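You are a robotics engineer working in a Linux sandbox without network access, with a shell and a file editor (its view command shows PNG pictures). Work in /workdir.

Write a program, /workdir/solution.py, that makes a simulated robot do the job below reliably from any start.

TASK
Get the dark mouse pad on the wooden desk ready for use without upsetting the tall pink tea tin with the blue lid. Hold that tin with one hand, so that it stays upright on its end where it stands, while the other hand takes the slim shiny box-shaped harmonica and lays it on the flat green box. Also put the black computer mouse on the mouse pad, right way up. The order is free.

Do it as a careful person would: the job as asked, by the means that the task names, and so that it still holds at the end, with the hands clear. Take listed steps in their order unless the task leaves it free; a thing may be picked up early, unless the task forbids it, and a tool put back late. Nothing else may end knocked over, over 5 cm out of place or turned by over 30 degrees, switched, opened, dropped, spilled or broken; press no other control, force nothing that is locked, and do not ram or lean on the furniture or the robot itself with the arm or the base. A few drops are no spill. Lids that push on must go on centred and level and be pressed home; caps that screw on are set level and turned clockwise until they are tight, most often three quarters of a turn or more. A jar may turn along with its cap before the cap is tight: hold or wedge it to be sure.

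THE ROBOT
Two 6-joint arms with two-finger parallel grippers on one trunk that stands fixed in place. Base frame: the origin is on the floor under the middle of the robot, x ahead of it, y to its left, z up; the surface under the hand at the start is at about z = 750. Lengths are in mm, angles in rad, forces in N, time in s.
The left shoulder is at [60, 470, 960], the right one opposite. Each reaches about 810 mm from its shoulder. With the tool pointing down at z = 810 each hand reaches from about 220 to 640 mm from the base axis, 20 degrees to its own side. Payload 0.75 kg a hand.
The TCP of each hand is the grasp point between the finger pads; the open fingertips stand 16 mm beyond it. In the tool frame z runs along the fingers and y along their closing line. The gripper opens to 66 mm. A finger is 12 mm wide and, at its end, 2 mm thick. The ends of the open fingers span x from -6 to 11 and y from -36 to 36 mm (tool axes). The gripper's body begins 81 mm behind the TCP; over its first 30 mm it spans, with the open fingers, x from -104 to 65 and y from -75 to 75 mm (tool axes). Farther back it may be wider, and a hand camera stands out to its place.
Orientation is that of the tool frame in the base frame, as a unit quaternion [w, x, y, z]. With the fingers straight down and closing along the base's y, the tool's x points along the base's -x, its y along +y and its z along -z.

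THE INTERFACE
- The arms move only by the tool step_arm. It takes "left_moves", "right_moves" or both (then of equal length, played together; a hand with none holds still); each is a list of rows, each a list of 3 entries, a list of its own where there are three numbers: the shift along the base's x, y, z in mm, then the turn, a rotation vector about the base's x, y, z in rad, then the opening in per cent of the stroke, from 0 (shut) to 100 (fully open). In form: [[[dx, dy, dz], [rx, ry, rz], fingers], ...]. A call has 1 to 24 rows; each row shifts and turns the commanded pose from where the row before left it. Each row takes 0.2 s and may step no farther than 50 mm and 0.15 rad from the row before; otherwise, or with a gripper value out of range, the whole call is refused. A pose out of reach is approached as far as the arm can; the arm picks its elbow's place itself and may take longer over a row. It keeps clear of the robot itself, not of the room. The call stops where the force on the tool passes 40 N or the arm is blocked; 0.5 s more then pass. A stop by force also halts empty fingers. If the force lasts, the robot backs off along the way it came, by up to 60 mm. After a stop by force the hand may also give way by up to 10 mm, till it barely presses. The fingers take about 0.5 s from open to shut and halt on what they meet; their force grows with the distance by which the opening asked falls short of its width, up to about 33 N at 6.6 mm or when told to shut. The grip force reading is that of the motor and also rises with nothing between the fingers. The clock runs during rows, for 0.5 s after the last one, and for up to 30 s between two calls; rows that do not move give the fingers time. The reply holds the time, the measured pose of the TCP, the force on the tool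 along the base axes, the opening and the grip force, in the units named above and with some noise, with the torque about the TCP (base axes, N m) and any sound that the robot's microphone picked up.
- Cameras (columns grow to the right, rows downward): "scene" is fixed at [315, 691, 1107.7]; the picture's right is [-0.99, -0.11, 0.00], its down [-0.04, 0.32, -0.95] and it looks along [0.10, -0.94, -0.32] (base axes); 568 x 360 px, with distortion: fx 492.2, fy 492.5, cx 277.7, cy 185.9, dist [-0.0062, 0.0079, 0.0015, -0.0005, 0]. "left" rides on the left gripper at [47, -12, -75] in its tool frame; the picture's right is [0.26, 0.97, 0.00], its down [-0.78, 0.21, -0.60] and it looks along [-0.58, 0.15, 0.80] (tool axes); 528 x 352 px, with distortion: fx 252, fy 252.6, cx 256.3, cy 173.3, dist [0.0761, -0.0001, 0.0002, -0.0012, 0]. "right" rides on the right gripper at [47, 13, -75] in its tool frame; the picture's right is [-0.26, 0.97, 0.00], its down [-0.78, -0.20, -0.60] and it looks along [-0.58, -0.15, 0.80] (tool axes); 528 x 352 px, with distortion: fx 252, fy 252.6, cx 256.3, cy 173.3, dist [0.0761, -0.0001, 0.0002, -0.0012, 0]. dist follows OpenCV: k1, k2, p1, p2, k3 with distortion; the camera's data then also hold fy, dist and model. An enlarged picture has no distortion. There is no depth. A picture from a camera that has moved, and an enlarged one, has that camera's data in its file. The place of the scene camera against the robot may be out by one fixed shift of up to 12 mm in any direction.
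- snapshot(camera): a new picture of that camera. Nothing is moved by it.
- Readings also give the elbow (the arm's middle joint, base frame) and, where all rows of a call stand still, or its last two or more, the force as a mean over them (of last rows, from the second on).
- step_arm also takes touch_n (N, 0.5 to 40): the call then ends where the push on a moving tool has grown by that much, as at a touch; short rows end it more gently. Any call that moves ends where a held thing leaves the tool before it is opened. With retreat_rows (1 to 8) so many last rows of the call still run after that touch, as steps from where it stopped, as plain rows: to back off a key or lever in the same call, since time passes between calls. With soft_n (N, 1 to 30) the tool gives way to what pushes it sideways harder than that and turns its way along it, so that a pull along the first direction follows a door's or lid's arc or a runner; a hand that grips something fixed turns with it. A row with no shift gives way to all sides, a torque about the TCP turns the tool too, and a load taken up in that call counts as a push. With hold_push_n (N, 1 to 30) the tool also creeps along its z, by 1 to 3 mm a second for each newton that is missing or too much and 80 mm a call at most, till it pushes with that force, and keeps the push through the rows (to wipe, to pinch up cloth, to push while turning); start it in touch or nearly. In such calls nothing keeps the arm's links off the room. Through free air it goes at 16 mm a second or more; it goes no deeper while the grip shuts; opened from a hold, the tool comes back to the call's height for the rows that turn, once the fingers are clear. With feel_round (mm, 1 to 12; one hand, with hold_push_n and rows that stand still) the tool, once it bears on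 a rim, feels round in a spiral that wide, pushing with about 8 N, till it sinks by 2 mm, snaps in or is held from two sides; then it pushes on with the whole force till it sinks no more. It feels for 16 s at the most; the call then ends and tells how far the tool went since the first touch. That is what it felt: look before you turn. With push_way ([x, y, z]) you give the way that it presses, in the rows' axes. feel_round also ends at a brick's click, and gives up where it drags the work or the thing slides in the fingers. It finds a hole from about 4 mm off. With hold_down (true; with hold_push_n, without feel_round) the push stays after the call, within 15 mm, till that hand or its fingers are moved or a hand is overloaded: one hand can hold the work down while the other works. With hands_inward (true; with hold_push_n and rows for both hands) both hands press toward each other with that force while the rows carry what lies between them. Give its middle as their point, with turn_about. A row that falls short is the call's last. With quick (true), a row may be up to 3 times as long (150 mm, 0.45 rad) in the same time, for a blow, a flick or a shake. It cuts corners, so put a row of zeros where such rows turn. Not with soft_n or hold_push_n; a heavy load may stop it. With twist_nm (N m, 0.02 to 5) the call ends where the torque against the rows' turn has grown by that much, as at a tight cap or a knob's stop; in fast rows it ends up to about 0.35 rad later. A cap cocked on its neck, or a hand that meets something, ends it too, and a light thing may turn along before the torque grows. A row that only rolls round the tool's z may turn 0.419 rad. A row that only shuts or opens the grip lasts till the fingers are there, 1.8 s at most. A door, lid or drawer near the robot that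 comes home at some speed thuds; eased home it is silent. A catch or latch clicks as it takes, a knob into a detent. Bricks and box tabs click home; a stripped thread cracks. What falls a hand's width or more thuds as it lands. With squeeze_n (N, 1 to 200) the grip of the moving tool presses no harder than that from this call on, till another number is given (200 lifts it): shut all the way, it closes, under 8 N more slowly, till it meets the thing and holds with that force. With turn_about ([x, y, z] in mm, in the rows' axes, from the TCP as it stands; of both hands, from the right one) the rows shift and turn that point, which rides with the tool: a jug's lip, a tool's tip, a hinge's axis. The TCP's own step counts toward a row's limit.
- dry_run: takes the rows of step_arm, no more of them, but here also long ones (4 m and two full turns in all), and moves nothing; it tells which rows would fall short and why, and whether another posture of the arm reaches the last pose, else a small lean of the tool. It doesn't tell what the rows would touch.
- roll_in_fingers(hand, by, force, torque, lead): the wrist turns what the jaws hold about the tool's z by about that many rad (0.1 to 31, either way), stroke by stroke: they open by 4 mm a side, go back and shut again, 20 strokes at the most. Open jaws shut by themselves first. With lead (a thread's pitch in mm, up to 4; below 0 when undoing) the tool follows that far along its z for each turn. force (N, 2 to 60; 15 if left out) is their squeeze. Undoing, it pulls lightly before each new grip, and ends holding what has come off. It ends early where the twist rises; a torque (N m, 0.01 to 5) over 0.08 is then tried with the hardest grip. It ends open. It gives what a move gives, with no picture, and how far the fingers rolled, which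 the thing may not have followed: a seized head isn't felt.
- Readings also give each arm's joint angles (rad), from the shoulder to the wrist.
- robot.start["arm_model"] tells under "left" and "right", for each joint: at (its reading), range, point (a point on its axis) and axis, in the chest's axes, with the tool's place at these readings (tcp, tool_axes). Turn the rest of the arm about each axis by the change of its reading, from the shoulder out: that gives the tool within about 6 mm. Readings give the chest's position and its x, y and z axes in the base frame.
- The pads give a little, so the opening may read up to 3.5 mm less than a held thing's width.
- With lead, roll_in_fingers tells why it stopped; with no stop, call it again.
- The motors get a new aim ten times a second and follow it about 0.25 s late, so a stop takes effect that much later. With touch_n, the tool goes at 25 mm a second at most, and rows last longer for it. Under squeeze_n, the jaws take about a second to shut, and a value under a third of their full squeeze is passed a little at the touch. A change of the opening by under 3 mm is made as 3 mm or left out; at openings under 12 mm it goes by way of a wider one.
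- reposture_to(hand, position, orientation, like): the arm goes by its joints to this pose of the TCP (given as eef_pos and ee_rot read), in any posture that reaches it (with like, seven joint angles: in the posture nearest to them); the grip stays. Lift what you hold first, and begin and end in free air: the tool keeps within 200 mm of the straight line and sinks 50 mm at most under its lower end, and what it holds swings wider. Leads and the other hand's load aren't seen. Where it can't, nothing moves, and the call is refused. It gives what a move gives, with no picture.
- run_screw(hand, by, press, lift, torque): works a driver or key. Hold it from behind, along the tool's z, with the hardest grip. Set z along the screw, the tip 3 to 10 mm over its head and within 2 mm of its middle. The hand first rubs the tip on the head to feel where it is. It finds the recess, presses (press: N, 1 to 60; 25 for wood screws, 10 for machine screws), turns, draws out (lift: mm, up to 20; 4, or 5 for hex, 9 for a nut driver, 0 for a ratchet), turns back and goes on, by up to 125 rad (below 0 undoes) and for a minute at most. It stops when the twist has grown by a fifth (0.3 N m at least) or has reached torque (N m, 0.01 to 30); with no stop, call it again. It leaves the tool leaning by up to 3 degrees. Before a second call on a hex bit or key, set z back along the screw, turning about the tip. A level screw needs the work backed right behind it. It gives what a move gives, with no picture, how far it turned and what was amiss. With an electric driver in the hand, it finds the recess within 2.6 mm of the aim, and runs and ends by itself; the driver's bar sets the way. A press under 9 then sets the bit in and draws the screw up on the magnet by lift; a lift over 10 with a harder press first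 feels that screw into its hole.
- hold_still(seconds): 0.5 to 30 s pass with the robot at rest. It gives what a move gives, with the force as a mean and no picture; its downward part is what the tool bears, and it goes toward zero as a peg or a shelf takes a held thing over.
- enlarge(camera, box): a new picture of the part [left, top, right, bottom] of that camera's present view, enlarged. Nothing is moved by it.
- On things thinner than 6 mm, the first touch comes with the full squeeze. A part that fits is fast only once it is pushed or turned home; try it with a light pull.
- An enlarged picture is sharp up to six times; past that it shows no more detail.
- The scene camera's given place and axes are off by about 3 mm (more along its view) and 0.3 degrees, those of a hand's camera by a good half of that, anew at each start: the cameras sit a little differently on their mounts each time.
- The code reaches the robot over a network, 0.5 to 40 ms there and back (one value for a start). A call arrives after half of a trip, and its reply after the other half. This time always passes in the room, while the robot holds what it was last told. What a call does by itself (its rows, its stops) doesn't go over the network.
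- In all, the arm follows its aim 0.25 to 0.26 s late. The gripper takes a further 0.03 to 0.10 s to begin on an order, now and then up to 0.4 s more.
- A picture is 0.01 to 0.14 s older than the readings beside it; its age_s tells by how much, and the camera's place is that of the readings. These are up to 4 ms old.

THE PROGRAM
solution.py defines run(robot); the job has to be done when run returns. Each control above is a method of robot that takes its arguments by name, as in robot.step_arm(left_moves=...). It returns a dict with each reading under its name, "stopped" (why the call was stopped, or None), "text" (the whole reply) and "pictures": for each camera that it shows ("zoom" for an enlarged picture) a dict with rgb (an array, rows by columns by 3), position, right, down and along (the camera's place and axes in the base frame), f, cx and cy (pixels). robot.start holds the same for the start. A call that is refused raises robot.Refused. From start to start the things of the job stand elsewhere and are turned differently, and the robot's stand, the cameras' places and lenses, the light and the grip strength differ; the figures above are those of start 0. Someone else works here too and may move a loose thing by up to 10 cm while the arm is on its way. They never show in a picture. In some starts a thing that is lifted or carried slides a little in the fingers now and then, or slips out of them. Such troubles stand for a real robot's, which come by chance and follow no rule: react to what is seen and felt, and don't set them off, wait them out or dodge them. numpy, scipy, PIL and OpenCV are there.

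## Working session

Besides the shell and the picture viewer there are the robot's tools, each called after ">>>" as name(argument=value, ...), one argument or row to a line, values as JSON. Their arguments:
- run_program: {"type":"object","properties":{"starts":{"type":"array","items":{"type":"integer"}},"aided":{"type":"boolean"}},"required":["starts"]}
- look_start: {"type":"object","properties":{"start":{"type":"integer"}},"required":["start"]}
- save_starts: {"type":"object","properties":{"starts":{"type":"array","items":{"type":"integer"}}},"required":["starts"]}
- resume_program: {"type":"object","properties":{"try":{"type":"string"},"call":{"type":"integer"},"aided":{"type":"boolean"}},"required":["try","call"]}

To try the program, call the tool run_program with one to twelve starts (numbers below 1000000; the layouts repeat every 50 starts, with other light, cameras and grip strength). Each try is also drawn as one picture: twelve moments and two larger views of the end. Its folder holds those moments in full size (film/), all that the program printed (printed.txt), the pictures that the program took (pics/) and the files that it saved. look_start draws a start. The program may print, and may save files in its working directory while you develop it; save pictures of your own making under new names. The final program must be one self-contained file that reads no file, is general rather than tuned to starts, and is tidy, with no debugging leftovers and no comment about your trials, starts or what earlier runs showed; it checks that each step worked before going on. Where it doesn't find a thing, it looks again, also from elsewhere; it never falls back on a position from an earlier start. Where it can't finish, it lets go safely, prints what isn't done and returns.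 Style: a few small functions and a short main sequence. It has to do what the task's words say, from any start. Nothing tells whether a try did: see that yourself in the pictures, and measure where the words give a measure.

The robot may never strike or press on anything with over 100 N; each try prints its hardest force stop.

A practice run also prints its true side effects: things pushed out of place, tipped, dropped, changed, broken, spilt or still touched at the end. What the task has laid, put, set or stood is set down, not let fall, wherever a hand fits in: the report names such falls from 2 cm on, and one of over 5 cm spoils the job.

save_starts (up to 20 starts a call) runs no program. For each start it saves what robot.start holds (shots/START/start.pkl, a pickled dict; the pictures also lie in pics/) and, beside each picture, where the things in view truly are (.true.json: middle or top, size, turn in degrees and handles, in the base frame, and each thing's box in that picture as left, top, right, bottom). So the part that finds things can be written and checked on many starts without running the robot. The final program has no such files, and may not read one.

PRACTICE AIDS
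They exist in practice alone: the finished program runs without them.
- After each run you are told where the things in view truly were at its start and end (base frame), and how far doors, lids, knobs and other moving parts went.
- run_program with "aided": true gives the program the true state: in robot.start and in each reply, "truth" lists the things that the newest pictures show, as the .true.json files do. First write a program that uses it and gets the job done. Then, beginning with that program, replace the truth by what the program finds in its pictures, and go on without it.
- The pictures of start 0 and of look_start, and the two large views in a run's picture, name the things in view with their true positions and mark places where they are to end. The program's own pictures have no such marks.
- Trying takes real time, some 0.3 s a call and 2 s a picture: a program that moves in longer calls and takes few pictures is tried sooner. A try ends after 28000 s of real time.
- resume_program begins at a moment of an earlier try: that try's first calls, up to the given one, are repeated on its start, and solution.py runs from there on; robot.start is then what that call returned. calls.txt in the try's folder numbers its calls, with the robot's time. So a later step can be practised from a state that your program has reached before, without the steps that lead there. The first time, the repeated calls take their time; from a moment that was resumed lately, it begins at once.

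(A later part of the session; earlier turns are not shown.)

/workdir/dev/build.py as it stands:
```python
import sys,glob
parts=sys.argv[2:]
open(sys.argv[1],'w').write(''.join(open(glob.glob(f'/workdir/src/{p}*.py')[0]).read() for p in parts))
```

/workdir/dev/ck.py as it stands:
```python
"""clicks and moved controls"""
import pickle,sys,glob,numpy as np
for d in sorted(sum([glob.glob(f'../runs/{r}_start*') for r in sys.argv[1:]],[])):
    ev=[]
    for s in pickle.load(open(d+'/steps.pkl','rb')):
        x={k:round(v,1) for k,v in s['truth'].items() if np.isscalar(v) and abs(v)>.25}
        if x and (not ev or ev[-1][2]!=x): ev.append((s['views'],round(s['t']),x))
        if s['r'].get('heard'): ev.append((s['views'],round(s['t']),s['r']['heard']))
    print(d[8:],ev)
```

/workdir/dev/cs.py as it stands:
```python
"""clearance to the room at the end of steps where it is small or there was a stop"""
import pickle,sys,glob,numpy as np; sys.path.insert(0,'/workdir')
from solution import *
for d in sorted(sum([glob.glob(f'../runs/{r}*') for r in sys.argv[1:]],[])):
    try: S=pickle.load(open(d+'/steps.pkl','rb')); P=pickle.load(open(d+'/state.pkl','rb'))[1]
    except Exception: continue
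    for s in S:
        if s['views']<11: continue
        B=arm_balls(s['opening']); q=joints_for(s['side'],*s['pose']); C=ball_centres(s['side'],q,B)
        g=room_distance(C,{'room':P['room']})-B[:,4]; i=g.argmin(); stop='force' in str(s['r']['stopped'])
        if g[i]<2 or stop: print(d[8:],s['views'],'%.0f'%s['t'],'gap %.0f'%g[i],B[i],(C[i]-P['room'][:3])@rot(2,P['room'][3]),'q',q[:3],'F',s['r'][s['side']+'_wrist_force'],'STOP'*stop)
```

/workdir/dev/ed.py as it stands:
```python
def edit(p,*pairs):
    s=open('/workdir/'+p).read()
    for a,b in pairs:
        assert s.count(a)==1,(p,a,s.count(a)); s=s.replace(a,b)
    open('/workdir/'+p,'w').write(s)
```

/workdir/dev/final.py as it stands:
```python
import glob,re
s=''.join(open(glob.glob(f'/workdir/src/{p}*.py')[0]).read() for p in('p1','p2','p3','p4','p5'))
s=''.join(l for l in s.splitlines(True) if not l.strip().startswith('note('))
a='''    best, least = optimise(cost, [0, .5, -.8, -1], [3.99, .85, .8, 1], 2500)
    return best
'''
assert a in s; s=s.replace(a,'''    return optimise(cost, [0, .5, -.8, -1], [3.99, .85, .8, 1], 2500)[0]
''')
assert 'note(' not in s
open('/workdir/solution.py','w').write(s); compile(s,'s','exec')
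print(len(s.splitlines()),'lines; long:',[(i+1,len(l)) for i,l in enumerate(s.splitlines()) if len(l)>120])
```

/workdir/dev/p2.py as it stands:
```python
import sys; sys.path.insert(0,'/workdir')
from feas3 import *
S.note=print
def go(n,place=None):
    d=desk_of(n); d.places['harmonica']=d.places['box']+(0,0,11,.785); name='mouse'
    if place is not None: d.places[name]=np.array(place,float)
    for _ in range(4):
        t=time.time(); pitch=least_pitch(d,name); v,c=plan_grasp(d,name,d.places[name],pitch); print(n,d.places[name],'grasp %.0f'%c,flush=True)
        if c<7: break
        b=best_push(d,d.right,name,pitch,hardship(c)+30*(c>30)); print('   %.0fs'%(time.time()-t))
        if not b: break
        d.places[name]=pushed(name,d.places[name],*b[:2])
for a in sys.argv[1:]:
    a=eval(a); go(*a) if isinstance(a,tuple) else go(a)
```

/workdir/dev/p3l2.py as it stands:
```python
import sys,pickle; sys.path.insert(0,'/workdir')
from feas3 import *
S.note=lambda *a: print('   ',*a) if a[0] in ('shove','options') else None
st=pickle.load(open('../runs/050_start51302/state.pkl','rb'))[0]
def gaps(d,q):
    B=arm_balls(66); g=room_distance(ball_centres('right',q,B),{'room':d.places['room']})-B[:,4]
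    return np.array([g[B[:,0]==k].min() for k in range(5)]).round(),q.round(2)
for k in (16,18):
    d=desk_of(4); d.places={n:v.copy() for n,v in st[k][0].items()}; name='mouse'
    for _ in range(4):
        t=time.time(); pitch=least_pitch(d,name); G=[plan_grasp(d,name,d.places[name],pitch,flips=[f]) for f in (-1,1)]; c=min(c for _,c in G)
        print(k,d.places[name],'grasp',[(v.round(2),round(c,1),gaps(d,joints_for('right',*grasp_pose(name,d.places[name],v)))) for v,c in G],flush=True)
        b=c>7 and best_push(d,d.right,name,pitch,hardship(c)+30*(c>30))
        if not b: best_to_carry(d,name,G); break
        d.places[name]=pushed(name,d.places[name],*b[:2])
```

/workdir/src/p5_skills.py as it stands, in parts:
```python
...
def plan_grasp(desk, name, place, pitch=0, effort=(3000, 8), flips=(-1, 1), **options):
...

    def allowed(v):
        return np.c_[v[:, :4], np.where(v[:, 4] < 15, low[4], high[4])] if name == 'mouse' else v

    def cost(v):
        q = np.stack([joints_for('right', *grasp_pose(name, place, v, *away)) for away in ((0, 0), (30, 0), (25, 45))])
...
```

```bash
cd /workdir; cat src/p3_vision.py src/p4_survey.py src/x0_log.py
```

```text
# ---------------------------------------------------------------- finding things in pictures

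def slab(name, corner, heights):
    """Corner points of a block with rounded upright edges."""
    angles = np.linspace(0, np.pi / 2, 5)
    quarter = np.array(SIZE[name][:2]) / 2 - corner + corner * np.c_[np.cos(angles), np.sin(angles)]
    return np.array([(sx * x, sy * y, z) for x, y in quarter for sx in (1, -1) for sy in (1, -1) for z in heights])


def mouse_shell():
    """Points on the mouse, front toward +x, from (x, half width, height) of its cross sections."""
    sections = [(-58.5, 4, 7), (-56, 12, 14), (-50, 20, 23), (-42, 25.3, 30), (-32, 28.5, 35), (-20, 29.8, 38),
                (-8, 29.5, 38), (8, 28.5, 37), (26, 27, 33), (44, 25.3, 26), (53, 24, 21), (58.5, 18, 15)]
    profile = [(1, .02), (1, .14), (.97, .45), (.85, .7), (.63, .9), (0, 1)]
    return np.array([(x, side * y * half, z * top)
                     for x, half, top in sections for y, z in profile for side in (1, -1)])


# Of the harmonica only the top cover shows: its sides mirror what it lies on.
SHAPE = {'pad': slab('pad', 9, [2]), 'box': slab('box', 1, [0, 11]), 'tin': slab('tin', 15, [1, 115]),
         'harmonica': slab('harmonica', 1, [20]) * (.96, .9, 1), 'mouse': mouse_shell()}
RIM_HEIGHT = {'pad': 2, 'box': 9, 'tin': 112, 'harmonica': 20, 'mouse': 14}
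# Weights on the logarithms of red, green and blue that make a thing stand out; some differ by what it lies on.
TINT = {'pad': (-1.3, 0, .2), 'box': (-2, 2, 0), 'tin': (-1, -1.5, 2.8), 'harmonica': (-1.7, -1.8, 3.7),
        'mouse': (-3.3, 0, 2.7)}
TINT_ON = {('mouse', DESK): (-1.5, 0, .7), ('harmonica', BOX_TOP): (0, -6, 5)}
FINGER = np.array([(x, y, z) for z, xs, ys in ((18, (-3, 12), (-1, 4)), (-58, (-30, 30), (0, 30)))
                   for x in xs for y in ys], float)


def sample(image, pixels):
    flat = pixels.reshape(len(pixels), -1, 2).astype(np.float32)
    return cv2.remap(image, flat, None, cv2.INTER_LINEAR).reshape(pixels.shape[:-1] + image.shape[2:])


class View:
    """A new picture from a hand's camera."""

    def __init__(self, arm):
        picture = arm.robot.snapshot(camera=arm.side)['pictures'][arm.side]
        self.arm, self.q = arm, arm.read_joints()
        self.focal = np.array([picture['f'], picture.get('fy', picture['f'])])
        self.centre, self.distortion = [picture['cx'], picture['cy']], picture.get('dist', np.zeros(5))
        self.colour = np.log(cv2.GaussianBlur(picture['rgb'].astype(np.float32), (0, 0), .8) + 6)
        self.open = np.zeros(self.colour.shape[:2], np.float32)
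        self.open[2:-2, 2:-2] = 1
        R, p = arm.pose()
        for side in (1, -1):
            finger = (FINGER + (0, arm.read('grip_width') / 2, 0)) * (1, side, 1)
            cv2.fillConvexPoly(self.open, cv2.convexHull(self.project(p + finger @ R.T).astype(np.int32)), 0)

    def camera(self, error=None):
        error = self.arm.error if error is None else error
        R, p = tool_pose(self.arm.side, self.q + error[:6])
        return R @ turn(error[6:9]) @ self.arm.mount[0], p + R @ (self.arm.mount[1] + error[9:])

    def project(self, points, error=None):
        R, eye = self.camera(error)
        ahead = (points - eye) @ R
        flat = ahead[..., :2] / np.maximum(ahead[..., 2:], 1)
        square = np.minimum((flat**2).sum(-1, keepdims=True), 2)
        return flat * (1 + self.distortion[0] * square + self.distortion[1] * square**2) * self.focal + self.centre

    def shows(self, points, blockers):
        """Which points are in the picture and hidden neither by the fingers nor by the blockers."""
        seen = sample(self.open, self.project(points)) > .99
        if blockers:
            rays = points + np.geomspace(.01, .9, 14)[:, None, None] * (self.camera()[1] - points)
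            seen &= room_distance(rays, blockers).min(0) > 2
        return seen

    def tinted(self, name, height):
        return self.colour @ np.float32(TINT_ON.get((name, height), TINT[name]))


def rim(flat, points, spacing):
    """Evenly spaced points round the hull of flat, with the hull's outward normals there."""
    hull = cv2.convexHull(flat.astype(np.float32), returnPoints=False).ravel()
    hull = np.r_[hull, hull[0]]
    sides = np.diff(flat[hull], axis=0)
    run = np.r_[0, np.cumsum(length(sides))]
    at = np.linspace(0, run[-1], int(np.clip(run[-1] / spacing, 24, 160)), endpoint=False)
    along = sides[np.searchsorted(run, at, 'right') - 1]
    return (np.array([np.interp(at, run, column) for column in points[hull].T]).T,
            along[:, ::-1] * (1, -1) / length(along)[:, None])


class Outline:
    """The visible outline of a thing in a view, and the contrast across it when moved out by OFFSETS pixels."""
    OFFSETS = np.arange(-50, 50.1, .5)

    def __init__(self, view, name, place, places):
        R, eye = view.camera()
        ahead = (placed(SHAPE[name], place) - eye) @ R
        points, normals = rim(view.focal * ahead[:, :2] / np.maximum(ahead[:, 2:], 1), SHAPE[name], 5)
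        blockers = {other: at for other, at in places.items() if other != name}
        seen = view.shows(placed(points, place), blockers) & (ahead[:, 2].min() > 20)
        self.view, self.name, self.place = view, name, place.copy()
        self.points, self.normals, self.share = points[seen], normals[seen], seen.mean()
        self.pixels = view.project(placed(self.points, place))
        if seen.any():
            lines = self.pixels[:, None] + self.OFFSETS[:, None] * self.normals[:, None]
            tint, clear = sample(view.tinted(name, place[2]), lines), sample(view.open, lines) > .99
            step = (np.roll(tint, 3, 1) - np.roll(tint, -3, 1)) * np.roll(clear, 3, 1) * np.roll(clear, -3, 1)
            self.contrast = np.tanh(step / .5)

    def shift(self, place, error=None):
        """How many pixels outward the outline of a thing at place lies."""
        return ((self.view.project(placed(self.points, place), error) - self.pixels) * self.normals).sum(-1)

    def edges(self, around, window):
        """The likeliest edge near the given offsets, and its strength."""
        weighted = self.contrast * np.exp(-.5 * ((self.OFFSETS - around[:, None]) / window)**2)
        return self.OFFSETS[weighted.argmax(1)], np.maximum(weighted.max(1), 0)


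def outlines(name, place, views, places):
    return [line for line in (Outline(view, name, place, places) for view in views) if line.share > .12]


def best_move(lines, steps, span):
    """The sum of steps, up to span times each, that gives the outlines most contrast; and that contrast.

    A step is a change of place (four numbers) and of the arm's errors (twelve).
    """
    slopes = np.vstack([np.array([line.shift(line.place + step[:4], line.view.arm.error + step[4:])
                                  for step in steps]).T for line in lines])
    contrast = cv2.GaussianBlur(np.vstack([line.contrast for line in lines]), (31, 1), .5 + span / 5)

    def cost(moves):
        columns = (moves @ slopes.T - Outline.OFFSETS[0]) * 2
        return -sample(contrast, np.dstack(np.broadcast_arrays(columns, np.arange(len(slopes))))).mean(1)

    move, least = optimise(cost, [-span] * len(steps), [span] * len(steps), *{3: (800, 4), 5: (4000, 8)}[len(steps)])
    return move @ steps, -least


def fit(name, place, views, places, reach):
    """Moves place by up to about reach mm to where the outline has most contrast; gives it and that contrast."""
    steps = np.eye(16)[[0, 1, 3]] * [[1], [1], [1.6 / SIZE[name][0]]]
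    for span in (reach, reach / 3, 2):
        lines = outlines(name, place, views, places)
        if not lines:
            return place, 0
        move, quality = best_move(lines, steps, span)
        place = place + move[:4]
    return place, quality


def candidates(name, height, views, middle, half):
    """The likeliest places of a thing in a patch of desk, from the views laid flat at the height of its rim."""
    cell = 6 if name == 'pad' else 3
    border = int(length(np.array(SIZE[name][:2])) / 2 / cell) + 2
    axes = [m + cell * np.arange(-int(h / cell) - border, int(h / cell) + border + 1) for m, h in zip(middle, half)]
    grid = np.stack(np.meshgrid(*axes, [height + RIM_HEIGHT[name]], indexing='ij'), -1)[:, :, 0]
    total, count = 0, .5
    for view in views:
        pixels = view.project(grid)
        seen = cv2.erode(np.uint8(sample(view.open, pixels) > .99), np.ones((5, 5)))
        slope = np.array(np.gradient(cv2.GaussianBlur(sample(view.tinted(name, height), pixels), (0, 0), .7)))
        total, count = total + seen * slope / np.hypot(np.hypot(*slope), .15), count + seen
    slope = np.array([cv2.GaussianBlur(part / count, (0, 0), 1) for part in total])
    points, normals = rim(SHAPE[name][:, :2], SHAPE[name], 2 * cell)
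    yaws = np.radians({'pad': np.arange(-9, 10, 3), 'box': np.arange(0, 90, 5), 'tin': np.arange(0, 90, 8),
                       'harmonica': np.arange(0, 180, 6), 'mouse': np.arange(0, 360, 8)}[name])
    rows, columns = np.array(grid.shape[:2]) - 2 * border
    score = np.zeros((len(yaws), rows, columns))
    for layer, R in zip(score, rot(2, yaws)):
        for (i, j), normal in zip(np.rint((points @ R.T)[:, :2] / cell).astype(int) + border, normals @ R[:2, :2].T):
            layer -= np.tensordot(normal, slope[:, i:i + rows, j:j + columns], 1)
    found = []
    for _ in range(4):
        k, i, j = np.unravel_index(score.argmax(), score.shape)
        found.append(np.array([axes[0][i + border], axes[1][j + border], height, yaws[k]]))
        score[:, max(i - 6, 0):i + 7, max(j - 6, 0):j + 7] = -np.inf
    return found


def landmarks(views, places):
    return [line for name in ('pad', 'tin') if name in places for line in outlines(name, places[name], views, places)]


def align(views, places, span, loose=False):
    """Roughly fits the landmarks to the views by a turn of the hand and, if loose, a shift of the pad."""
    arm, lines = views[0].arm, landmarks(views, places)
    steps = np.r_[np.c_[np.zeros((3, 4)), arm.usual.T[3:6] / 14], np.eye(16)[:2 * loose]]
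    move = best_move(lines, steps, span)[0] if lines else np.zeros(16)
    return move[:4], arm.error + move[4:]


def calibrate(arms, views, places):
    """Fits the arms' errors and the places of pad and tin to their edges in all views, of which the last is new."""
    rough = align(views[-1:], places, 40)[1]
    for window in (5, 3, 1.5):
        lines = landmarks(views, places)
        edges = [line.edges(line.shift(line.place, rough if window == 5 and line.view is views[-1] else None), window)
                 for line in lines]

        def unpack(v):
            return ({arm: arm.usual @ part for arm, part in zip(arms, np.split(v[:24], 2))},
                    {name: places[name] + (x, y, 0, yaw / 100)
                     for name, (x, y, yaw) in zip(('pad', 'tin'), np.split(v[24:], 2)) if name in places})

        def misfit(v):
            errors, moved = unpack(v)
            gaps = [(line.shift(moved[line.name], errors[line.view.arm]) - offset) * strength
                    for line, (offset, strength) in zip(lines, edges)]
            gaps = np.concatenate([[], *gaps])
            return np.r_[gaps / (1 + (gaps / window * 2)**2)**.25 / 1.5, v[:24], v[24:] / 100, moved['pad'][3] / .02]

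        first = np.concatenate([np.linalg.solve(arm.usual, arm.error) for arm in arms] + [np.zeros(6)])
        errors, moved = unpack(least_squares(misfit, first, max_nfev=12).x)
        arms[0].error, arms[1].error = errors.values()
        places.update(moved, room=moved['pad'])


# ---------------------------------------------------------------- looking

def aimed(azimuth, lean, roll):
    """Tool axes that lean from straight down toward an azimuth and are rolled about the vertical."""
    return rot(2, azimuth) @ rot(1, -lean) @ rot(2, roll - azimuth) @ DOWN


def viewpoint(arm, target, distance, wrist_roll, places):
    """Joint angles from which the camera sees target over the fingers, as steeply as may be."""
    sight = arm.mount[0] @ [0, -.33, .94]
    blockers = {name: at for name, at in places.items() if name == 'room' or length(at[:2] - target[:2]) > 40}

    def joints(v):
        R = aimed(v[:, 0], v[:, 1], v[:, 2])
        eye = target - (R @ sight) * v[:, 3:]
        return joints_for(arm.side, R, eye - R @ arm.mount[1]), eye

    def cost(v):
        q, eye = joints(v)
        hidden = np.minimum(room_distance(np.linspace(eye, target, 10)[:-1], blockers).min(0) - 25, 0)
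        return (np.minimum(arm.clearance(q, places) - 35, 0)**2 / 10 + 10 * np.maximum(.85 - q[:, 2], 0)
                + hidden**2 / 100 + 12 * (1 - (eye[:, 2] - target[2]) / v[:, 3])
                + ((v[:, 3] - distance) / 60)**2 + 2 * (q[:, 5] - wrist_roll)**2)

    best, _ = optimise(cost, [-4, 0, -4, .7 * distance], [4, 1, 4, 1.3 * distance])
    return joints(best[None])[0][0]


LOOKOUT = np.array([255., -75, 1110])  # over the robot's own trunk
REST = {'left': np.array([.2, -.7, 2.1, 0, 1.6, 0]), 'right': np.array([1., -.6, 2.1, 0, 1.6, 0])}
# Views of the pad, by point looked at (pad's frame), distance and roll of the wrist.
SURVEY = {'right': [((0, -40), 400, 1.4), ((-60, -230), 330, .6), ((20, -40), 330, -.6), ((0, -20), 400, -1.7),
                    ((0, -200), 280, -2.6)],
          'left': [((0, 0), 400, 0), ((0, 20), 360, 1.5), ((0, 0), 330, -1.5)]}
PLAINLY_SEEN = {'pad': .4, 'box': .6, 'tin': .5, 'harmonica': .5, 'mouse': .38}


class Desk:
    """What the robot knows of the desk: where the things are, and the views that show them there."""

    def __init__(self, robot):
        self.left, self.right = Arm(robot, 'left'), Arm(robot, 'right')
        self.left.other, self.right.other = self.right, self.left
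        self.places, self.views = {}, []

    def without(self, *names):
        return {name: at for name, at in self.places.items() if name not in names}

    def height_under(self, name, xy):
        """The height of the surface that a thing at xy rests on."""
        for below, top in (('box', BOX_TOP), ('pad', PAD_TOP)):
            if name not in (below, 'pad') and below in self.places:
                if thing_distance(np.r_[xy, top - 1], below, self.places[below]) < 0:
                    return top
        return DESK

    def rest(self, arm):
        arm.travel(REST[arm.side], self.places)

    def suppose_pad(self, place):
        """Calibrates the right arm on a supposed pad; gives how well the views agree, the places and the errors."""
        places, self.right.error = {'pad': place}, np.zeros(12)
        for span in (45, 15):
            shift, self.right.error = align(self.views, places, span, loose=True)
            places['pad'] = places['pad'] + shift
        calibrate([self.left, self.right], self.views, places)
        share = np.mean([Outline(view, 'pad', places['pad'], places).share for view in self.views])
        quality = fit('pad', places['pad'], self.views, places, 2)[1]
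        note('pad', places['pad'], quality, share, length(self.right.error[:6]) / .05)
        return quality * min(share / .5, 1), places, self.right.error

    def find_pad(self):
        for way in (.6, .8, .4):
            self.views, self.right.error = [], np.zeros(12)
            for lean, roll in ((.3, 0), (.15, -.45), (.15, .5)):
                self.right.follow([joints_for('right', aimed(way, lean, way + roll), LOOKOUT)])
                self.views.append(View(self.right))
            found = map(self.suppose_pad, candidates('pad', DESK, self.views, (530, 110), (130, 190)))
            quality, places, error = max(found, key=lambda entry: entry[0])
            if quality > .62:
                self.places, self.right.error = places, error
                return
        raise Trouble('the mouse pad is not to be seen')

    def look_at(self, arm, target, distance, wrist_roll):
        arm.travel(viewpoint(arm, target, distance, wrist_roll, self.places), self.places)
        if not arm.opening:
            arm.grip(STROKE)
        return View(arm)

    def plausible(self, name, place):
        """A thing is in no other, and is not the stripe that is printed on the box."""
        rest = self.without(name)
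        inside = name != 'pad' and room_distance(placed(core(name)[:, :3], place), rest).min() < 0
        stripe = place[2] >= BOX_TOP and abs(np.sin(2 * (place[3] - rest['box'][3]))) < .3
        return not (inside or stripe)

    def search(self, name, views):
        """Searches the pad and the desk beside it, favouring the last known place; tells whether the thing was seen."""
        found, rest = [], self.without(name)
        for at in candidates(name, PAD_TOP, views, self.places['room'][:2] + (-45, -85), (190, 250)):
            at[2] = self.height_under(name, at[:2])
            for heading in (0, np.pi) if name == 'mouse' else (0,):
                place, quality = fit(name, at + (0, 0, 0, heading), views, rest, 10)
                quality *= min(sum(line.share for line in outlines(name, place, views, rest)) / 1.5, 1)
                if quality > PLAINLY_SEEN[name] and self.plausible(name, place):
                    found.append((quality - length(place[:2] - self.places.get(name, place)[:2]) / 800, place))
        if found:
            self.places[name] = max(found, key=lambda entry: entry[0])[1]
        note(f'search {name}', self.places.get(name), [round(float(f[0]), 2) for f in found])
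        return bool(found)

    def survey(self):
        """Finds the pad, calibrates both arms on it and finds the things."""
        self.find_pad()
        for arm in (self.right, self.left):
            self.search('tin', self.views)
            self.rest(arm.other)
            for spot, distance, wrist_roll in SURVEY[arm.side]:
                self.views.append(self.look_at(arm, placed(np.r_[spot, 0.], self.places['pad']), distance, wrist_roll))
                calibrate([self.left, self.right], self.views, self.places)
        for name in ('tin', 'box', 'mouse', 'harmonica'):
            if not self.search(name, self.views):
                self.find_again(name, self.right)

    def find_again(self, name, arm):
        """Looks for a thing afresh, first where it was last, then over the whole desk."""
        spots = [placed(np.r_[spot, 0.], self.places['room']) for spot in ((0, -20), (-50, -230))] * 2
        if name in self.places:
            spots = [self.places[name][:3]] * 2 + spots
        views = []
        for count, spot in enumerate(spots):
            views.append(self.look_at(arm, spot, 320, (-.8, .8, -2, 2)[count % 4]))
            if count % 2 and self.search(name, views):
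                return
        raise Trouble(f'the {name} is not to be seen')

    def still_there(self, name, view):
        """Whether a close view shows the thing about where it was; if so, refines that across the line of sight."""
        before = self.places[name]
        place, quality = fit(name, before, [view], self.places, 14)
        move, sight = place - before, before[:3] - view.camera()[1]
        move[:2] -= sight[:2] * (move[:3] @ sight) / (sight @ sight)
        note(f'close {name}', place - before, move[:2], quality, Outline(view, name, before, self.places).share)
        if quality < PLAINLY_SEEN[name] or length(move[:2]) > 12 or abs(move[3]) * SIZE[name][0] > 27:
            return False
        self.places[name] = before + move
        return True

    def locate(self, name, arm):
        """Looks at a thing that has been moved, or searches for it if it is not where it should be."""
        self.places[name][2] = self.height_under(name, self.places[name][:2])
        view = self.look_at(arm, self.places[name][:3], max(280, 1.4 * SIZE[name][0]), arm.joints()[5])
        if not self.still_there(name, view):
            self.find_again(name, arm)


# ---- development log
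import pickle, time
np.set_printoptions(precision=2, suppress=True, linewidth=200)
LOG = {'views': [], 'notes': []}
def note(*a):
    LOG['notes'].append((len(LOG['views']), a)); open('notes.txt', 'a').write(' '.join(['[%d]' % len(LOG['views'])] + [('%.2f' % x if isinstance(x, (float, np.floating)) else str(x)) for x in a]) + '\n')
_init = View.__init__
def _logged(self, arm):
    robot = arm.robot; got = {}
    class Tap:
        def snapshot(s, camera):
            got['r'] = robot.snapshot(camera=camera); return got['r']
    arm.robot = Tap(); _init(self, arm); arm.robot = robot
    LOG['views'].append((arm.side, arm.read_joints(), arm.other.read_joints(), float(arm.read('grip_width')), got['r']['pictures'][arm.side]))
    LOG.setdefault('state', []).append(({k: v.copy() for k, v in LOG['desk'].places.items()}, arm.error.copy(), got['r'].get('truth'), arm.reading['t']))
View.__init__ = _logged
_step = Arm.step
def _logstep(self, rows, **o):
    before = tool_pose(self.side, self.read_joints()); ok = _step(self, rows, **o); r = self.reading
    T = {t['name']: (t.get('centre', t.get('top')), t.get('yaw'), t.get('tilt')) for t in r.get('truth') or [] if t['name'] in ('tea tin', 'harmonica', 'wireless mouse', 'green string box', 'mouse pad')}
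    T.update({t['name']: t['now'] for t in r.get('truth') or [] if abs(t.get('now', 0)) > .05})
    LOG.setdefault('steps', []).append(dict(side=self.side, t=r['t'], n=len(rows), shift=np.sum([a for a, b in rows], 0), spin=np.sum([b for a, b in rows], 0), before=before, after=tool_pose(self.side, self.read_joints()), pose=self.pose(), opening=self.opening, o=o, truth=T, views=len(LOG['views']),
        r={k: v for k, v in r.items() if k not in ('text', 'truth', 'pictures')}))
    if not ok: note('STOP', self.side, self.reading['t'], self.reading['stopped'][:100], self.read('wrist_force'), self.joints())
    return ok
Arm.step = _logstep
_dinit = Desk.__init__
def _d(self, robot):
    _dinit(self, robot); LOG['desk'] = self
Desk.__init__ = _d
_run = run
def run(robot):
    try: _run(robot)
    except Trouble as e: print('TROUBLE', e); LOG['trouble'] = e
    finally:
        d = LOG['desk']
        pickle.dump((robot.start, None, None, LOG['views']), open('log.pkl', 'wb'))
        pickle.dump(LOG.get('steps'), open('steps.pkl', 'wb'))
        pickle.dump((LOG.get('state'), d.places, d.left.error, d.right.error), open('state.pkl', 'wb'))
```

```bash
cd /workdir/dev; export OMP_NUM_THREADS=1 OPENBLAS_NUM_THREADS=1; python gk.py 30 | awk '{print}' | grep -E "\[ *(2[0-9]|3[0-9]|4[0-9])\." ; echo; python ck.py 051; echo; time python p3l2.py
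```

```text
 0.68 051_start202     camera rear  [28.  1.  8.] roll -0.11 w 51.0 f 33 tilt 8  [0, 1, 4, 5, 6, 7]
 0.69 051_start152     camera rear  [28.  1.  9.] roll -0.13 w 51.1 f 33 tilt 5  [0, 1, 2, 3, 4, 5, 6, 7]
 0.70 051_start51302   camera rear  [28.  0.  8.] roll -0.11 w 51.7 f 20 tilt 8  [0, 1, 6, 7]
 0.71 047_start271948  camera rear  [31. -2.  7.] roll -0.12 w 50.8 f 33 tilt 4  [0, 1, 2, 3, 4, 5, 6]
 0.75 041_start46      camera rear  [30. -3.  8.] roll -0.00 w 51.0 f 27 tilt 1  []
 0.75 040_start46      camera front [32.  3.  5.] roll  0.01 w 51.0 f 27 tilt 5  []
 0.76 043_start48      camera rear  [29.  1.  5.] roll -0.06 w 51.8 f 19 tilt 21  []
 0.76 040_start46      camera rear  [28. -2.  5.] roll  0.00 w 52.4 f 27 tilt 33  []
 0.78 048_start148     camera front [30.  3.  2.] roll -0.02 w 52.4 f 21 tilt 20  []

051_start152 [(19, 336, {'second mouse button': 1.2}), (19, 336, 'click'), (19, 343, {'second mouse button': 1.2})]
051_start202 [(40, 629, {'second mouse button': 1.2}), (40, 629, 'click'), (40, 635, {'second mouse button': 1.2}), (40, 653, 'click'), (40, 654, {'second mouse button': 1.2})]
051_start51302 [(19, 334, {'second mouse button': 1.2}), (19, 334, 'click'), (19, 341, {'second mouse button': 0.8}), (19, 363, {'second mouse button': 0.6}), (19, 364, {'second mouse button': 0.7})]

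16 [ 540.09 -282.76  750.      1.41] grasp [(array([-1.  ,  0.6 , -0.15,  0.02, 35.  ]), np.float64(32.8), (array([ -1.,  47., 102.,  90.,  22.]), array([ 0.63,  1.18,  0.67, -0.51,  1.63, -0.7 ]))), (array([ 1.  ,  0.22, -0.15,  0.02, 35.  ]), np.float64(41.7), (array([ -4.,  -1.,  87., 114.,  22.]), array([ 0.52,  0.86,  1.2 , -0.29,  1.11,  2.38])))]
    shove (-42, -22, array([-0.78,  0.64, -4.  ,  8.  , 10.03])) 7.469995382107851
16 [ 552.37 -280.48  750.      1.65] grasp [(array([-1.  ,  0.7 , -0.12,  0.01, 35.  ]), np.float64(11.7), (array([ 10.,  58., 119., 102.,  17.]), array([ 0.67,  1.18,  0.73, -0.63,  1.58, -0.84]))), (array([ 1.  ,  0.59, -0.15,  0.02, 35.  ]), np.float64(27.0), (array([  1.,  41., 126., 111.,  19.]), array([ 0.63,  1.03,  0.97, -0.58,  1.4 ,  2.33])))]
    shove None 6.845206146407662
    options [(np.float64(11.976559881418234), array([-1.  ,  0.7 , -0.12,  0.01, 35.  ])), (np.float64(27.26076597409103), array([ 1.  ,  0.59, -0.15,  0.02, 35.  ]))]
18 [ 551.31 -277.7   750.      1.64] grasp [(array([-1.  ,  0.69, -0.12,  0.02, 35.  ]), np.float64(11.4), (array([ 11.,  58., 120., 103.,  18.]), array([ 0.67,  1.17,  0.73, -0.63,  1.58, -0.84]))), (array([ 1.  ,  0.58, -0.15,  0.02, 35.  ]), np.float64(25.9), (array([  2.,  41., 127., 111.,  19.]), array([ 0.64,  1.03,  0.97, -0.57,  1.39,  2.33])))]
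    shove None 6.7560688327972
    options [(np.float64(11.671293819446335), array([-1.  ,  0.69, -0.12,  0.02, 35.  ])), (np.float64(26.174492389320566), array([ 1.  ,  0.58, -0.15,  0.02, 35.  ]))]
real	1m58.037s
user	1m44.705s
sys	0m13.175s
```

```bash
cd /workdir/dev; export OMP_NUM_THREADS=1 OPENBLAS_NUM_THREADS=1; cp -r ../src ../old/src_051; cat > /tmp/e.py <<'E'
import sys; sys.path.insert(0,'/workdir/dev')
from ed import edit
edit('src/p5_skills.py',
("""    def allowed(v):
        return np.c_[v[:, :4], np.where(v[:, 4] < 15, low[4], high[4])] if name == 'mouse' else v
""","""    def allowed(v):
        ahead = v * (1, 1, .25, 1, 0) + (0, 0, 0, 0, high[4])  # a rolled hand would reach the main buttons there
        return np.where(v[:, 4:] < 15, np.c_[v[:, :4], np.full(len(v), low[4])], ahead) if name == 'mouse' else v
"""))
E
cd /workdir; python /tmp/e.py; python dev/build.py solution.py p1 p2 p3 p4 p5 x0; cd dev; time python p3l2.py
```

```text
16 [ 540.09 -282.76  750.      1.41] grasp [(array([ -1.  ,   0.38,  -0.15,   0.02, -12.5 ]), np.float64(46.6), (array([ -6.,  -3.,  82., 100.,  29.]), array([ 0.51,  0.87,  1.22, -0.42,  1.2 , -0.71]))), (array([  1.  ,   0.42,  -0.15,   0.02, -12.5 ]), np.float64(46.5), (array([-6., -3., 82., 98.,  7.]), array([ 0.51,  0.87,  1.22, -0.45,  1.24,  2.44])))]
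    shove (-42, -38, array([-0.91,  0.73,  2.24,  8.  , 10.02])) 9.40063421235951
16 [ 560.9  -277.04  750.      1.82] grasp [(array([-1.  ,  0.7 , -0.03,  0.02, 35.  ]), np.float64(8.8), (array([ 12.,  58., 127., 108.,  13.]), array([ 0.67,  1.14,  0.81, -0.65,  1.5 , -1.  ]))), (array([  1.  ,   0.95,  -0.15,   0.02, -12.5 ]), np.float64(12.6), (array([  5.,  49., 136.,  94.,  10.]), array([ 0.65,  1.11,  0.98, -0.91,  1.48,  2.33])))]
    shove (42, 54, array([-1.  ,  0.73, -1.78, 13.24,  9.92])) 4.63188010541919
16 [ 538.6  -298.1   750.      2.39] grasp [(array([ -1.  ,   0.69,   0.  ,  -0.01, -12.5 ]), np.float64(2.3), (array([ 13.,  12.,  83., 100.,  18.]), array([ 0.58,  0.78,  1.57, -0.94,  0.87, -1.13]))), (array([  1.  ,   0.74,   0.  ,  -0.02, -12.5 ]), np.float64(2.5), (array([12., 12., 84., 99., 18.]), array([ 0.58,  0.79,  1.56, -1.  ,  0.9 ,  2.05])))]
    options [(np.float64(2.457721318216181), array([ -1.  ,   0.69,   0.  ,  -0.01, -12.5 ])), (np.float64(2.600074138076148), array([  1.  ,   0.74,   0.  ,  -0.02, -12.5 ]))]
18 [ 551.31 -277.7   750.      1.64] grasp [(array([ -1.  ,   0.88,  -0.15,   0.02, -12.5 ]), np.float64(17.7), (array([  3.,  49., 120.,  90.,  17.]), array([ 0.64,  1.17,  0.84, -0.78,  1.59, -0.77]))), (array([  1.  ,   0.82,  -0.15,   0.02, -12.5 ]), np.float64(37.6), (array([ -3.,  39., 123., 102.,  17.]), array([ 0.62,  1.08,  0.96, -0.75,  1.51,  2.37])))]
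    shove (42, 54, array([-1.13,  0.67, -3.38, 16.49,  9.91])) 9.176409015624822
18 [ 525.68 -294.56  750.      2.22] grasp [(array([ -1.  ,   0.61,  -0.  ,  -0.01, -12.5 ]), np.float64(2.0), (array([ 12.,  12.,  88., 105.,  24.]), array([ 0.58,  0.79,  1.51, -0.77,  0.97, -1.13]))), (array([  1.  ,   0.66,   0.  ,  -0.  , -12.5 ]), np.float64(2.1), (array([ 12.,  12.,  88., 103.,  24.]), array([ 0.58,  0.79,  1.51, -0.82,  0.99,  2.03])))]
    options [(np.float64(2.1367704316263496), array([ -1.  ,   0.61,  -0.  ,  -0.01, -12.5 ])), (np.float64(2.2962486454771396), array([  1.  ,   0.66,   0.  ,  -0.  , -12.5 ]))]
real	1m56.429s
user	1m43.406s
sys	0m12.983s
```

>>> run_program(
  starts=[51302,152],
  aided=true,
)

```text
start 51302: the program ran to its end; ended at 480 s after 160 calls; force stops 0; side effects: none; picture: runs/052_start51302/film.png
truly, at the start (base frame, mm): tea tin middle [430.0, 75.0, 809.0], turned -169.0 degrees; harmonica middle [447.0, -52.0, 763.0], turned 150.0 degrees; green string box middle [316.0, -278.0, 755.0], turned -88.0 degrees; wireless mouse middle [546.0, -277.0, 769.0], turned -8.0 degrees; mouse pad top [505.0, -9.0, 753.0], turned -90.0 degrees; foam windscreen middle [294.0, 192.0, 981.0], turned 136.0 degrees; microphone middle [287.0, 187.0, 949.0], turned to -0.0 degrees (shut -25.0, open 25.0); microphone mute button middle [257.0, 175.0, 925.0], slid to -0.0 (shut 0.0, open 2.0); computer glass door middle [492.0, -357.0, 958.0], turned to -0.0 degrees (shut 0.0, open 42.0); microphone plug middle [269.0, 173.0, 866.0], turned -90.0 degrees; lid middle [430.0, 75.0, 860.0], turned -169.0 degrees; boom head middle [339.0, 247.0, 903.0], turned to -0.0 degrees (shut -45.0, open 12.0); toy robot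 middle [363.0, -381.0, 820.0], turned -140.0 degrees; green string box flap middle [315.0, -278.0, 761.0], turned to -0.0 degrees (shut 0.0, open 150.0); upper case fan middle [405.0, -559.0, 986.0], turned to 0.0 degrees (shut 0.0, open 360.0); mouse back button middle [517.0, -273.0, 769.0], slid to -0.0 (shut 0.0, open 1.0)
truly, at the end (base frame, mm): tea tin middle [424.0, 72.0, 809.0], turned -169.0 degrees; harmonica middle [312.0, -279.0, 772.0], turned 141.0 degrees; green string box middle [312.0, -283.0, 755.0], turned -88.0 degrees; wireless mouse middle [521.0, -69.0, 772.0], turned 96.0 degrees; mouse pad top [503.0, -10.0, 753.0], turned -90.0 degrees; boom upper arm middle [468.0, 380.0, 965.0], turned to 0.0 degrees (shut -12.0, open 45.0); furry clip microphone middle [517.0, 430.0, 1009.0], turned -90.0 degrees; boom upper link middle [483.0, 396.0, 945.0], turned to 0.0 degrees (shut -12.0, open 45.0); toy robot middle [363.0, -381.0, 820.0], turned -140.0 degrees; boom head middle [339.0, 247.0, 903.0], turned to -0.0 degrees (shut -45.0, open 12.0); foam windscreen middle [294.0, 192.0, 981.0], turned 136.0 degrees; green string box flap middle [311.0, -283.0, 761.0], turned to -0.0 degrees (shut 0.0, open 150.0); computer glass door middle [492.0, -357.0, 958.0], turned to -0.0 degrees (shut 0.0, open 42.0); microphone middle [287.0, 187.0, 949.0], turned to -0.0 degrees (shut -25.0, open 25.0); upper case fan middle [405.0, -559.0, 986.0], turned to 0.0 degrees (shut 0.0, open 360.0); mobile phone middle [336.0, 630.0, 754.0], turned -78.0 degrees
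truly, parts that move: microphone turns from -25 (shut) to 25 (open) degrees: -0 at the start, -0 to -0 on the way, -0 at the end; microphone mute button slides from 0 (shut) to 2 (open) mm: -0 at the start, -0 to -0 on the way, -0 at the end; computer glass door turns from 0 (shut) to 42 (open) degrees: -0 at the start, -0 to -0 on the way, -0 at the end; boom head turns from -45 (shut) to 12 (open) degrees: -0 at the start, -0 to -0 on the way, -0 at the end; green string box flap turns from 0 (shut) to 150 (open) degrees: -0 at the start, -0 to -0 on the way, -0 at the end; upper case fan turns from 0 (shut) to 360 (open) degrees: 0 at the start, 0 to 0 on the way, 0 at the end; mouse back button slides from 0 (shut) to 1 (open) mm: -0 at the start, -0 to -0 on the way, -0 at the end; forward arrow key slides from 0 (shut) to 4 (open) mm: -0 at the start, -0 to -0 on the way, -0 at the end

start 152: the program ran to its end; ended at 439 s after 141 calls; force stops 0; side effects: none; picture: runs/052_start152/film.png
truly, at the start (base frame, mm): tea tin middle [430.0, 75.0, 809.0], turned -169.0 degrees; harmonica middle [447.0, -52.0, 763.0], turned 150.0 degrees; green string box middle [316.0, -278.0, 755.0], turned -88.0 degrees; wireless mouse middle [546.0, -277.0, 769.0], turned -8.0 degrees; mouse pad top [505.0, -9.0, 753.0], turned -90.0 degrees; foam windscreen middle [294.0, 192.0, 981.0], turned 136.0 degrees; microphone middle [287.0, 187.0, 949.0], turned to -0.0 degrees (shut -25.0, open 25.0); lid middle [430.0, 75.0, 860.0], turned -169.0 degrees; computer glass door middle [492.0, -357.0, 958.0], turned to 0.0 degrees (shut 0.0, open 42.0); microphone cable middle [295.0, 196.0, 868.0]; boom head middle [339.0, 247.0, 903.0],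 turned to -0.0 degrees (shut -45.0, open 12.0); toy robot middle [363.0, -381.0, 820.0], turned -140.0 degrees; green string box flap middle [315.0, -278.0, 761.0], turned to -0.0 degrees (shut 0.0, open 150.0); forward arrow key middle [484.0, 167.0, 778.0], slid to -0.0 (shut 0.0, open 4.0); down arrow key middle [484.0, 187.0, 778.0], slid to -0.0 (shut 0.0, open 4.0); end key middle [503.0, 167.0, 780.0], slid to -0.0 (shut 0.0, open 4.0)
truly, at the end (base frame, mm): tea tin middle [422.0, 71.0, 809.0], turned -169.0 degrees; harmonica middle [312.0, -279.0, 772.0], turned 141.0 degrees; green string box middle [314.0, -280.0, 755.0], turned -88.0 degrees; wireless mouse middle [518.0, -55.0, 772.0], turned 105.0 degrees; mouse pad top [503.0, -10.0, 753.0], turned -90.0 degrees; boom upper arm middle [468.0, 380.0, 965.0], turned to 0.0 degrees (shut -12.0, open 45.0); furry clip microphone middle [517.0, 430.0, 1009.0], turned -90.0 degrees; boom upper link middle [483.0, 396.0, 945.0], turned to 0.0 degrees (shut -12.0, open 45.0); toy robot middle [363.0, -381.0, 820.0], turned -140.0 degrees; boom head middle [339.0, 247.0, 903.0], turned to -0.0 degrees (shut -45.0, open 12.0); green string box flap middle [313.0, -280.0, 761.0], turned to -0.0 degrees (shut 0.0, open 150.0); foam windscreen middle [294.0, 192.0, 981.0], turned 136.0 degrees; computer glass door middle [492.0, -357.0, 958.0], turned to 0.0 degrees (shut 0.0, open 42.0); upper case fan middle [405.0, -560.0, 986.0], turned to 0.0 degrees (shut 0.0, open 360.0); microphone middle [287.0, 187.0, 949.0], turned to -0.0 degrees (shut -25.0, open 25.0); boom elbow middle [583.0, 505.0, 1004.0], turned to -0.0 degrees (shut -35.0, open 15.0)
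truly, parts that move: microphone turns from -25 (shut) to 25 (open) degrees: -0 at the start, -0 to -0 on the way, -0 at the end; computer glass door turns from 0 (shut) to 42 (open) degrees: 0 at the start, 0 to 0 on the way, 0 at the end; boom head turns from -45 (shut) to 12 (open) degrees: -0 at the start, -0 to -0 on the way, -0 at the end; green string box flap turns from 0 (shut) to 150 (open) degrees: -0 at the start, -0 to -0 on the way, -0 at the end; forward arrow key slides from 0 (shut) to 4 (open) mm: -0 at the start, -0 to -0 on the way, -0 at the end; down arrow key slides from 0 (shut) to 4 (open) mm: -0 at the start, -0 to -0 on the way, -0 at the end; end key slides from 0 (shut) to 4 (open) mm: -0 at the start, -0 to -0 on the way, -0 at the end; up arrow key slides from 0 (shut) to 4 (open) mm: -0 at the start, -0 to -0 on the way, -0 at the end
```

```bash
cd /workdir/dev; export OMP_NUM_THREADS=1 OPENBLAS_NUM_THREADS=1; python ck.py 052; python cs.py 052; for s in 51302 152; do grep -E "shove|options|grasp|closed|STOP" ../runs/052_start$s/notes.txt | cut -c1-200; echo; done; (timeout 900 python p2.py 48 46 2>&1 | cut -c1-200)
```

```text
052_start152 []
052_start51302 [(19, 346, 'click, click, click')]
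[12] grasp harmonica 0.00 0.00
[12] options [(np.float64(0.755409476531699), array([-1.  ,  0.02, -0.01,  0.  ,  0.12])), (np.float64(1.2964272654436608), array([ 1.  , -0.01, -0.  , -0.  , -0.15]))]
[13] closed 27.4 19.8 -2.98
[16] grasp mouse 0.00 41.98
[16] shove (-42, -38, array([-0.87,  0.74,  1.47,  8.05,  8.65])) 9.51
[18] grasp mouse 0.00 8.96
[18] shove (42, 54, array([-0.99,  0.66,  3.09, 14.44,  9.96])) 4.55
[20] grasp mouse 0.00 2.37
[20] options [(np.float64(2.5216981652824324), array([ -1.  ,   0.63,  -0.04,   0.02, -12.5 ])), (np.float64(2.7148235528187197), array([  1.  ,   0.68,  -0.04,   0.02, -12.5 ]))]
[21] closed 61.0 19.8 -3.34
[21] STOP right 393.10 stopped in row 12 (right hand): the held thing left the tool; the commanded pose is now the measured [ 0.  -0.2  0.8] [ 0.58  0.74  1.47 -0.79  0.96 -1.23]
[23] grasp mouse 0.00 1.95
[23] options [(np.float64(2.1187957330627896), array([ -1.  ,   0.6 ,   0.  ,  -0.02, -12.5 ])), (np.float64(2.258583902937607), array([  1.  ,   0.65,   0.  ,  -0.02, -12.5 ]))]
[24] closed 61.4 20.5 -2.49

[12] grasp harmonica 0.00 0.00
[12] options [(np.float64(0.8935689869375997), array([-1.  , -0.  , -0.  ,  0.  ,  0.26])), (np.float64(1.4122400037326928), array([ 1.  ,  0.01,  0.  ,  0.  , -0.3 ]))]
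[13] closed 27.0 32.7 -2.85
[16] grasp mouse 0.00 38.98
[16] shove (-42, -38, array([-0.89,  0.73,  0.95,  8.93,  9.4 ])) 9.23
[18] grasp mouse 0.00 7.70
[18] shove (42, 54, array([-0.95,  0.65,  3.11, 12.78, 10.  ])) 4.43
[20] grasp mouse 0.00 2.31
[20] options [(np.float64(2.5425193881129076), array([ -1.  ,   0.7 ,   0.01,  -0.02, -12.5 ])), (np.float64(2.6443953823374877), array([  1.  ,   0.75,   0.  ,  -0.02, -12.5 ]))]
[21] closed 61.6 33.0 -1.65
Still running in the background as job /tmp/bash_jobs.1000/44855a73efd3 (pid 15089).
```

```bash
tail -32 /tmp/bash_jobs.1000/44855a73efd3/stdout
```

```text
[21] closed 61.0 19.8 -3.34
[21] STOP right 393.10 stopped in row 12 (right hand): the held thing left the tool; the commanded pose is now the measured [ 0.  -0.2  0.8] [ 0.58  0.74  1.47 -0.79  0.96 -1.23]
[23] grasp mouse 0.00 1.95
[23] options [(np.float64(2.1187957330627896), array([ -1.  ,   0.6 ,   0.  ,  -0.02, -12.5 ])), (np.float64(2.258583902937607), array([  1.  ,   0.65,   0.  ,  -0.02, -12.5 ]))]
[24] closed 61.4 20.5 -2.49

[12] grasp harmonica 0.00 0.00
[12] options [(np.float64(0.8935689869375997), array([-1.  , -0.  , -0.  ,  0.  ,  0.26])), (np.float64(1.4122400037326928), array([ 1.  ,  0.01,  0.  ,  0.  , -0.3 ]))]
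[13] closed 27.0 32.7 -2.85
[16] grasp mouse 0.00 38.98
[16] shove (-42, -38, array([-0.89,  0.73,  0.95,  8.93,  9.4 ])) 9.23
[18] grasp mouse 0.00 7.70
[18] shove (42, 54, array([-0.95,  0.65,  3.11, 12.78, 10.  ])) 4.43
[20] grasp mouse 0.00 2.31
[20] options [(np.float64(2.5425193881129076), array([ -1.  ,   0.7 ,   0.01,  -0.02, -12.5 ])), (np.float64(2.6443953823374877), array([  1.  ,   0.75,   0.  ,  -0.02, -12.5 ]))]
[21] closed 61.6 33.0 -1.65

48 [ 596.   -124.    750.      1.75] grasp 1154
shove (-14, 54, array([-0.39,  0.81, -0.1 , 28.9 ,  3.  ])) 60.810306189463454
   216s
48 [ 546.41 -122.53  750.      1.43] grasp 371
shove (-42, -90, array([-0.55,  0.76,  2.25, 17.63,  8.69])) 38.614171869158355
   205s
48 [589.74 -95.4  750.     2.38] grasp 2940
shove (-42, -38, array([-0.28,  0.86,  2.18, 20.56, 10.11])) 8.889973395890236
   20s
48 [596.77 -74.99 750.     2.79] grasp 6
46 [ 608.   -111.    750.      1.62] grasp 1202
shove (-14, 90, array([-0.3 ,  0.86, -0.12, 28.88,  3.09])) 60.40636930234866
   235s
46 [528.03 -89.95 750.     1.1 ] grasp 250
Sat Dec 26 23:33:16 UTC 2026
```

```bash
cd /workdir/dev; export OMP_NUM_THREADS=1 OPENBLAS_NUM_THREADS=1; grep -E "shove|options|grasp|closed|STOP" ../runs/048_start148/notes.txt | cut -c1-200; timeout 560 python -u p2.py "46,(528.03,-89.95,750,1.1)" 2>&1 | cut -c1-200
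```

```text
[12] grasp harmonica 0.10 0.58
[12] options [(np.float64(1.153374125698881), array([-1.  , -0.43, -0.1 , -0.12, -4.52])), (np.float64(75.36404174888824), array([ 1.  , -0.49, -0.09, -0.04, -3.73]))]
[13] closed 28.9 20.4 -6.63
[16] grasp mouse 0.71 810.84
[16] shove (-14, 54, array([-0.38,  0.88, -0.09, 29.  ,  7.26])) 57.03
[19] grasp mouse 0.72 374.59
[19] shove (-42, -54, array([-0.75,  0.71,  0.38, 19.72,  5.91])) 29.73
[21] grasp mouse 0.70 559.20
[21] shove (-42, -54, array([-0.39,  0.8 ,  2.11, 20.54,  5.65])) 13.13
[24] grasp mouse 0.68 334.38
[24] shove (-42, -22, array([-0.14,  1.02,  0.1 , 21.  ,  4.01])) 18.86
[29] grasp mouse 0.74 4556.60
[29] shove (42, 54, array([ 0.22,  0.89,  0.67, 16.54,  9.87])) 49.26
[33] grasp mouse 0.69 9.20
[33] shove None 6.07
[33] options [(np.float64(10.2558958312185), array([-1.  ,  0.67, -0.05, -0.01, 35.  ])), (np.float64(9.326285924688104), array([ 1.  ,  0.78, -0.04,  0.02, 35.  ]))]
[34] closed 52.4 21.4 -6.10
46 [528.03 -89.95 750.     1.1 ] grasp 257
shove (42, -70, array([-0.15,  0.52, -2.87,  8.04,  9.99])) 8.74168324007395
   317s
46 [ 547.25 -124.76  750.      0.36] grasp 104
shove (-42, 54, array([-0.87,  0.54,  2.04, 19.67,  5.68])) 6.9360255167413305
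   24s
46 [551.96 -94.45 750.    -0.22] grasp 4
```

```bash
cd /workdir; cp -r src old/src_052; python dev/final.py; cp solution.py old/final_d.py; python -c "
import random; r=random.SystemRandom(); L=[r.randrange(1000,1000000) for _ in range(20)]; print([(n,n%50) for n in L])"; python -m pyflakes solution.py 2>&1 | head; grep -n -iE "trial|run [0-9]|start [0-9]|debug|pickle|open\(" solution.py
```

```text
1223 lines; long: []
[(321577, 27), (860048, 48), (606924, 24), (774267, 17), (445991, 41), (690096, 46), (577768, 18), (520525, 25), (224546, 46), (924509, 9), (10184, 34), (591789, 39), (458870, 20), (661884, 34), (638934, 34), (371958, 8), (75628, 28), (408305, 5), (578758, 8), (681992, 42)]
python3.13: No module named pyflakes
```

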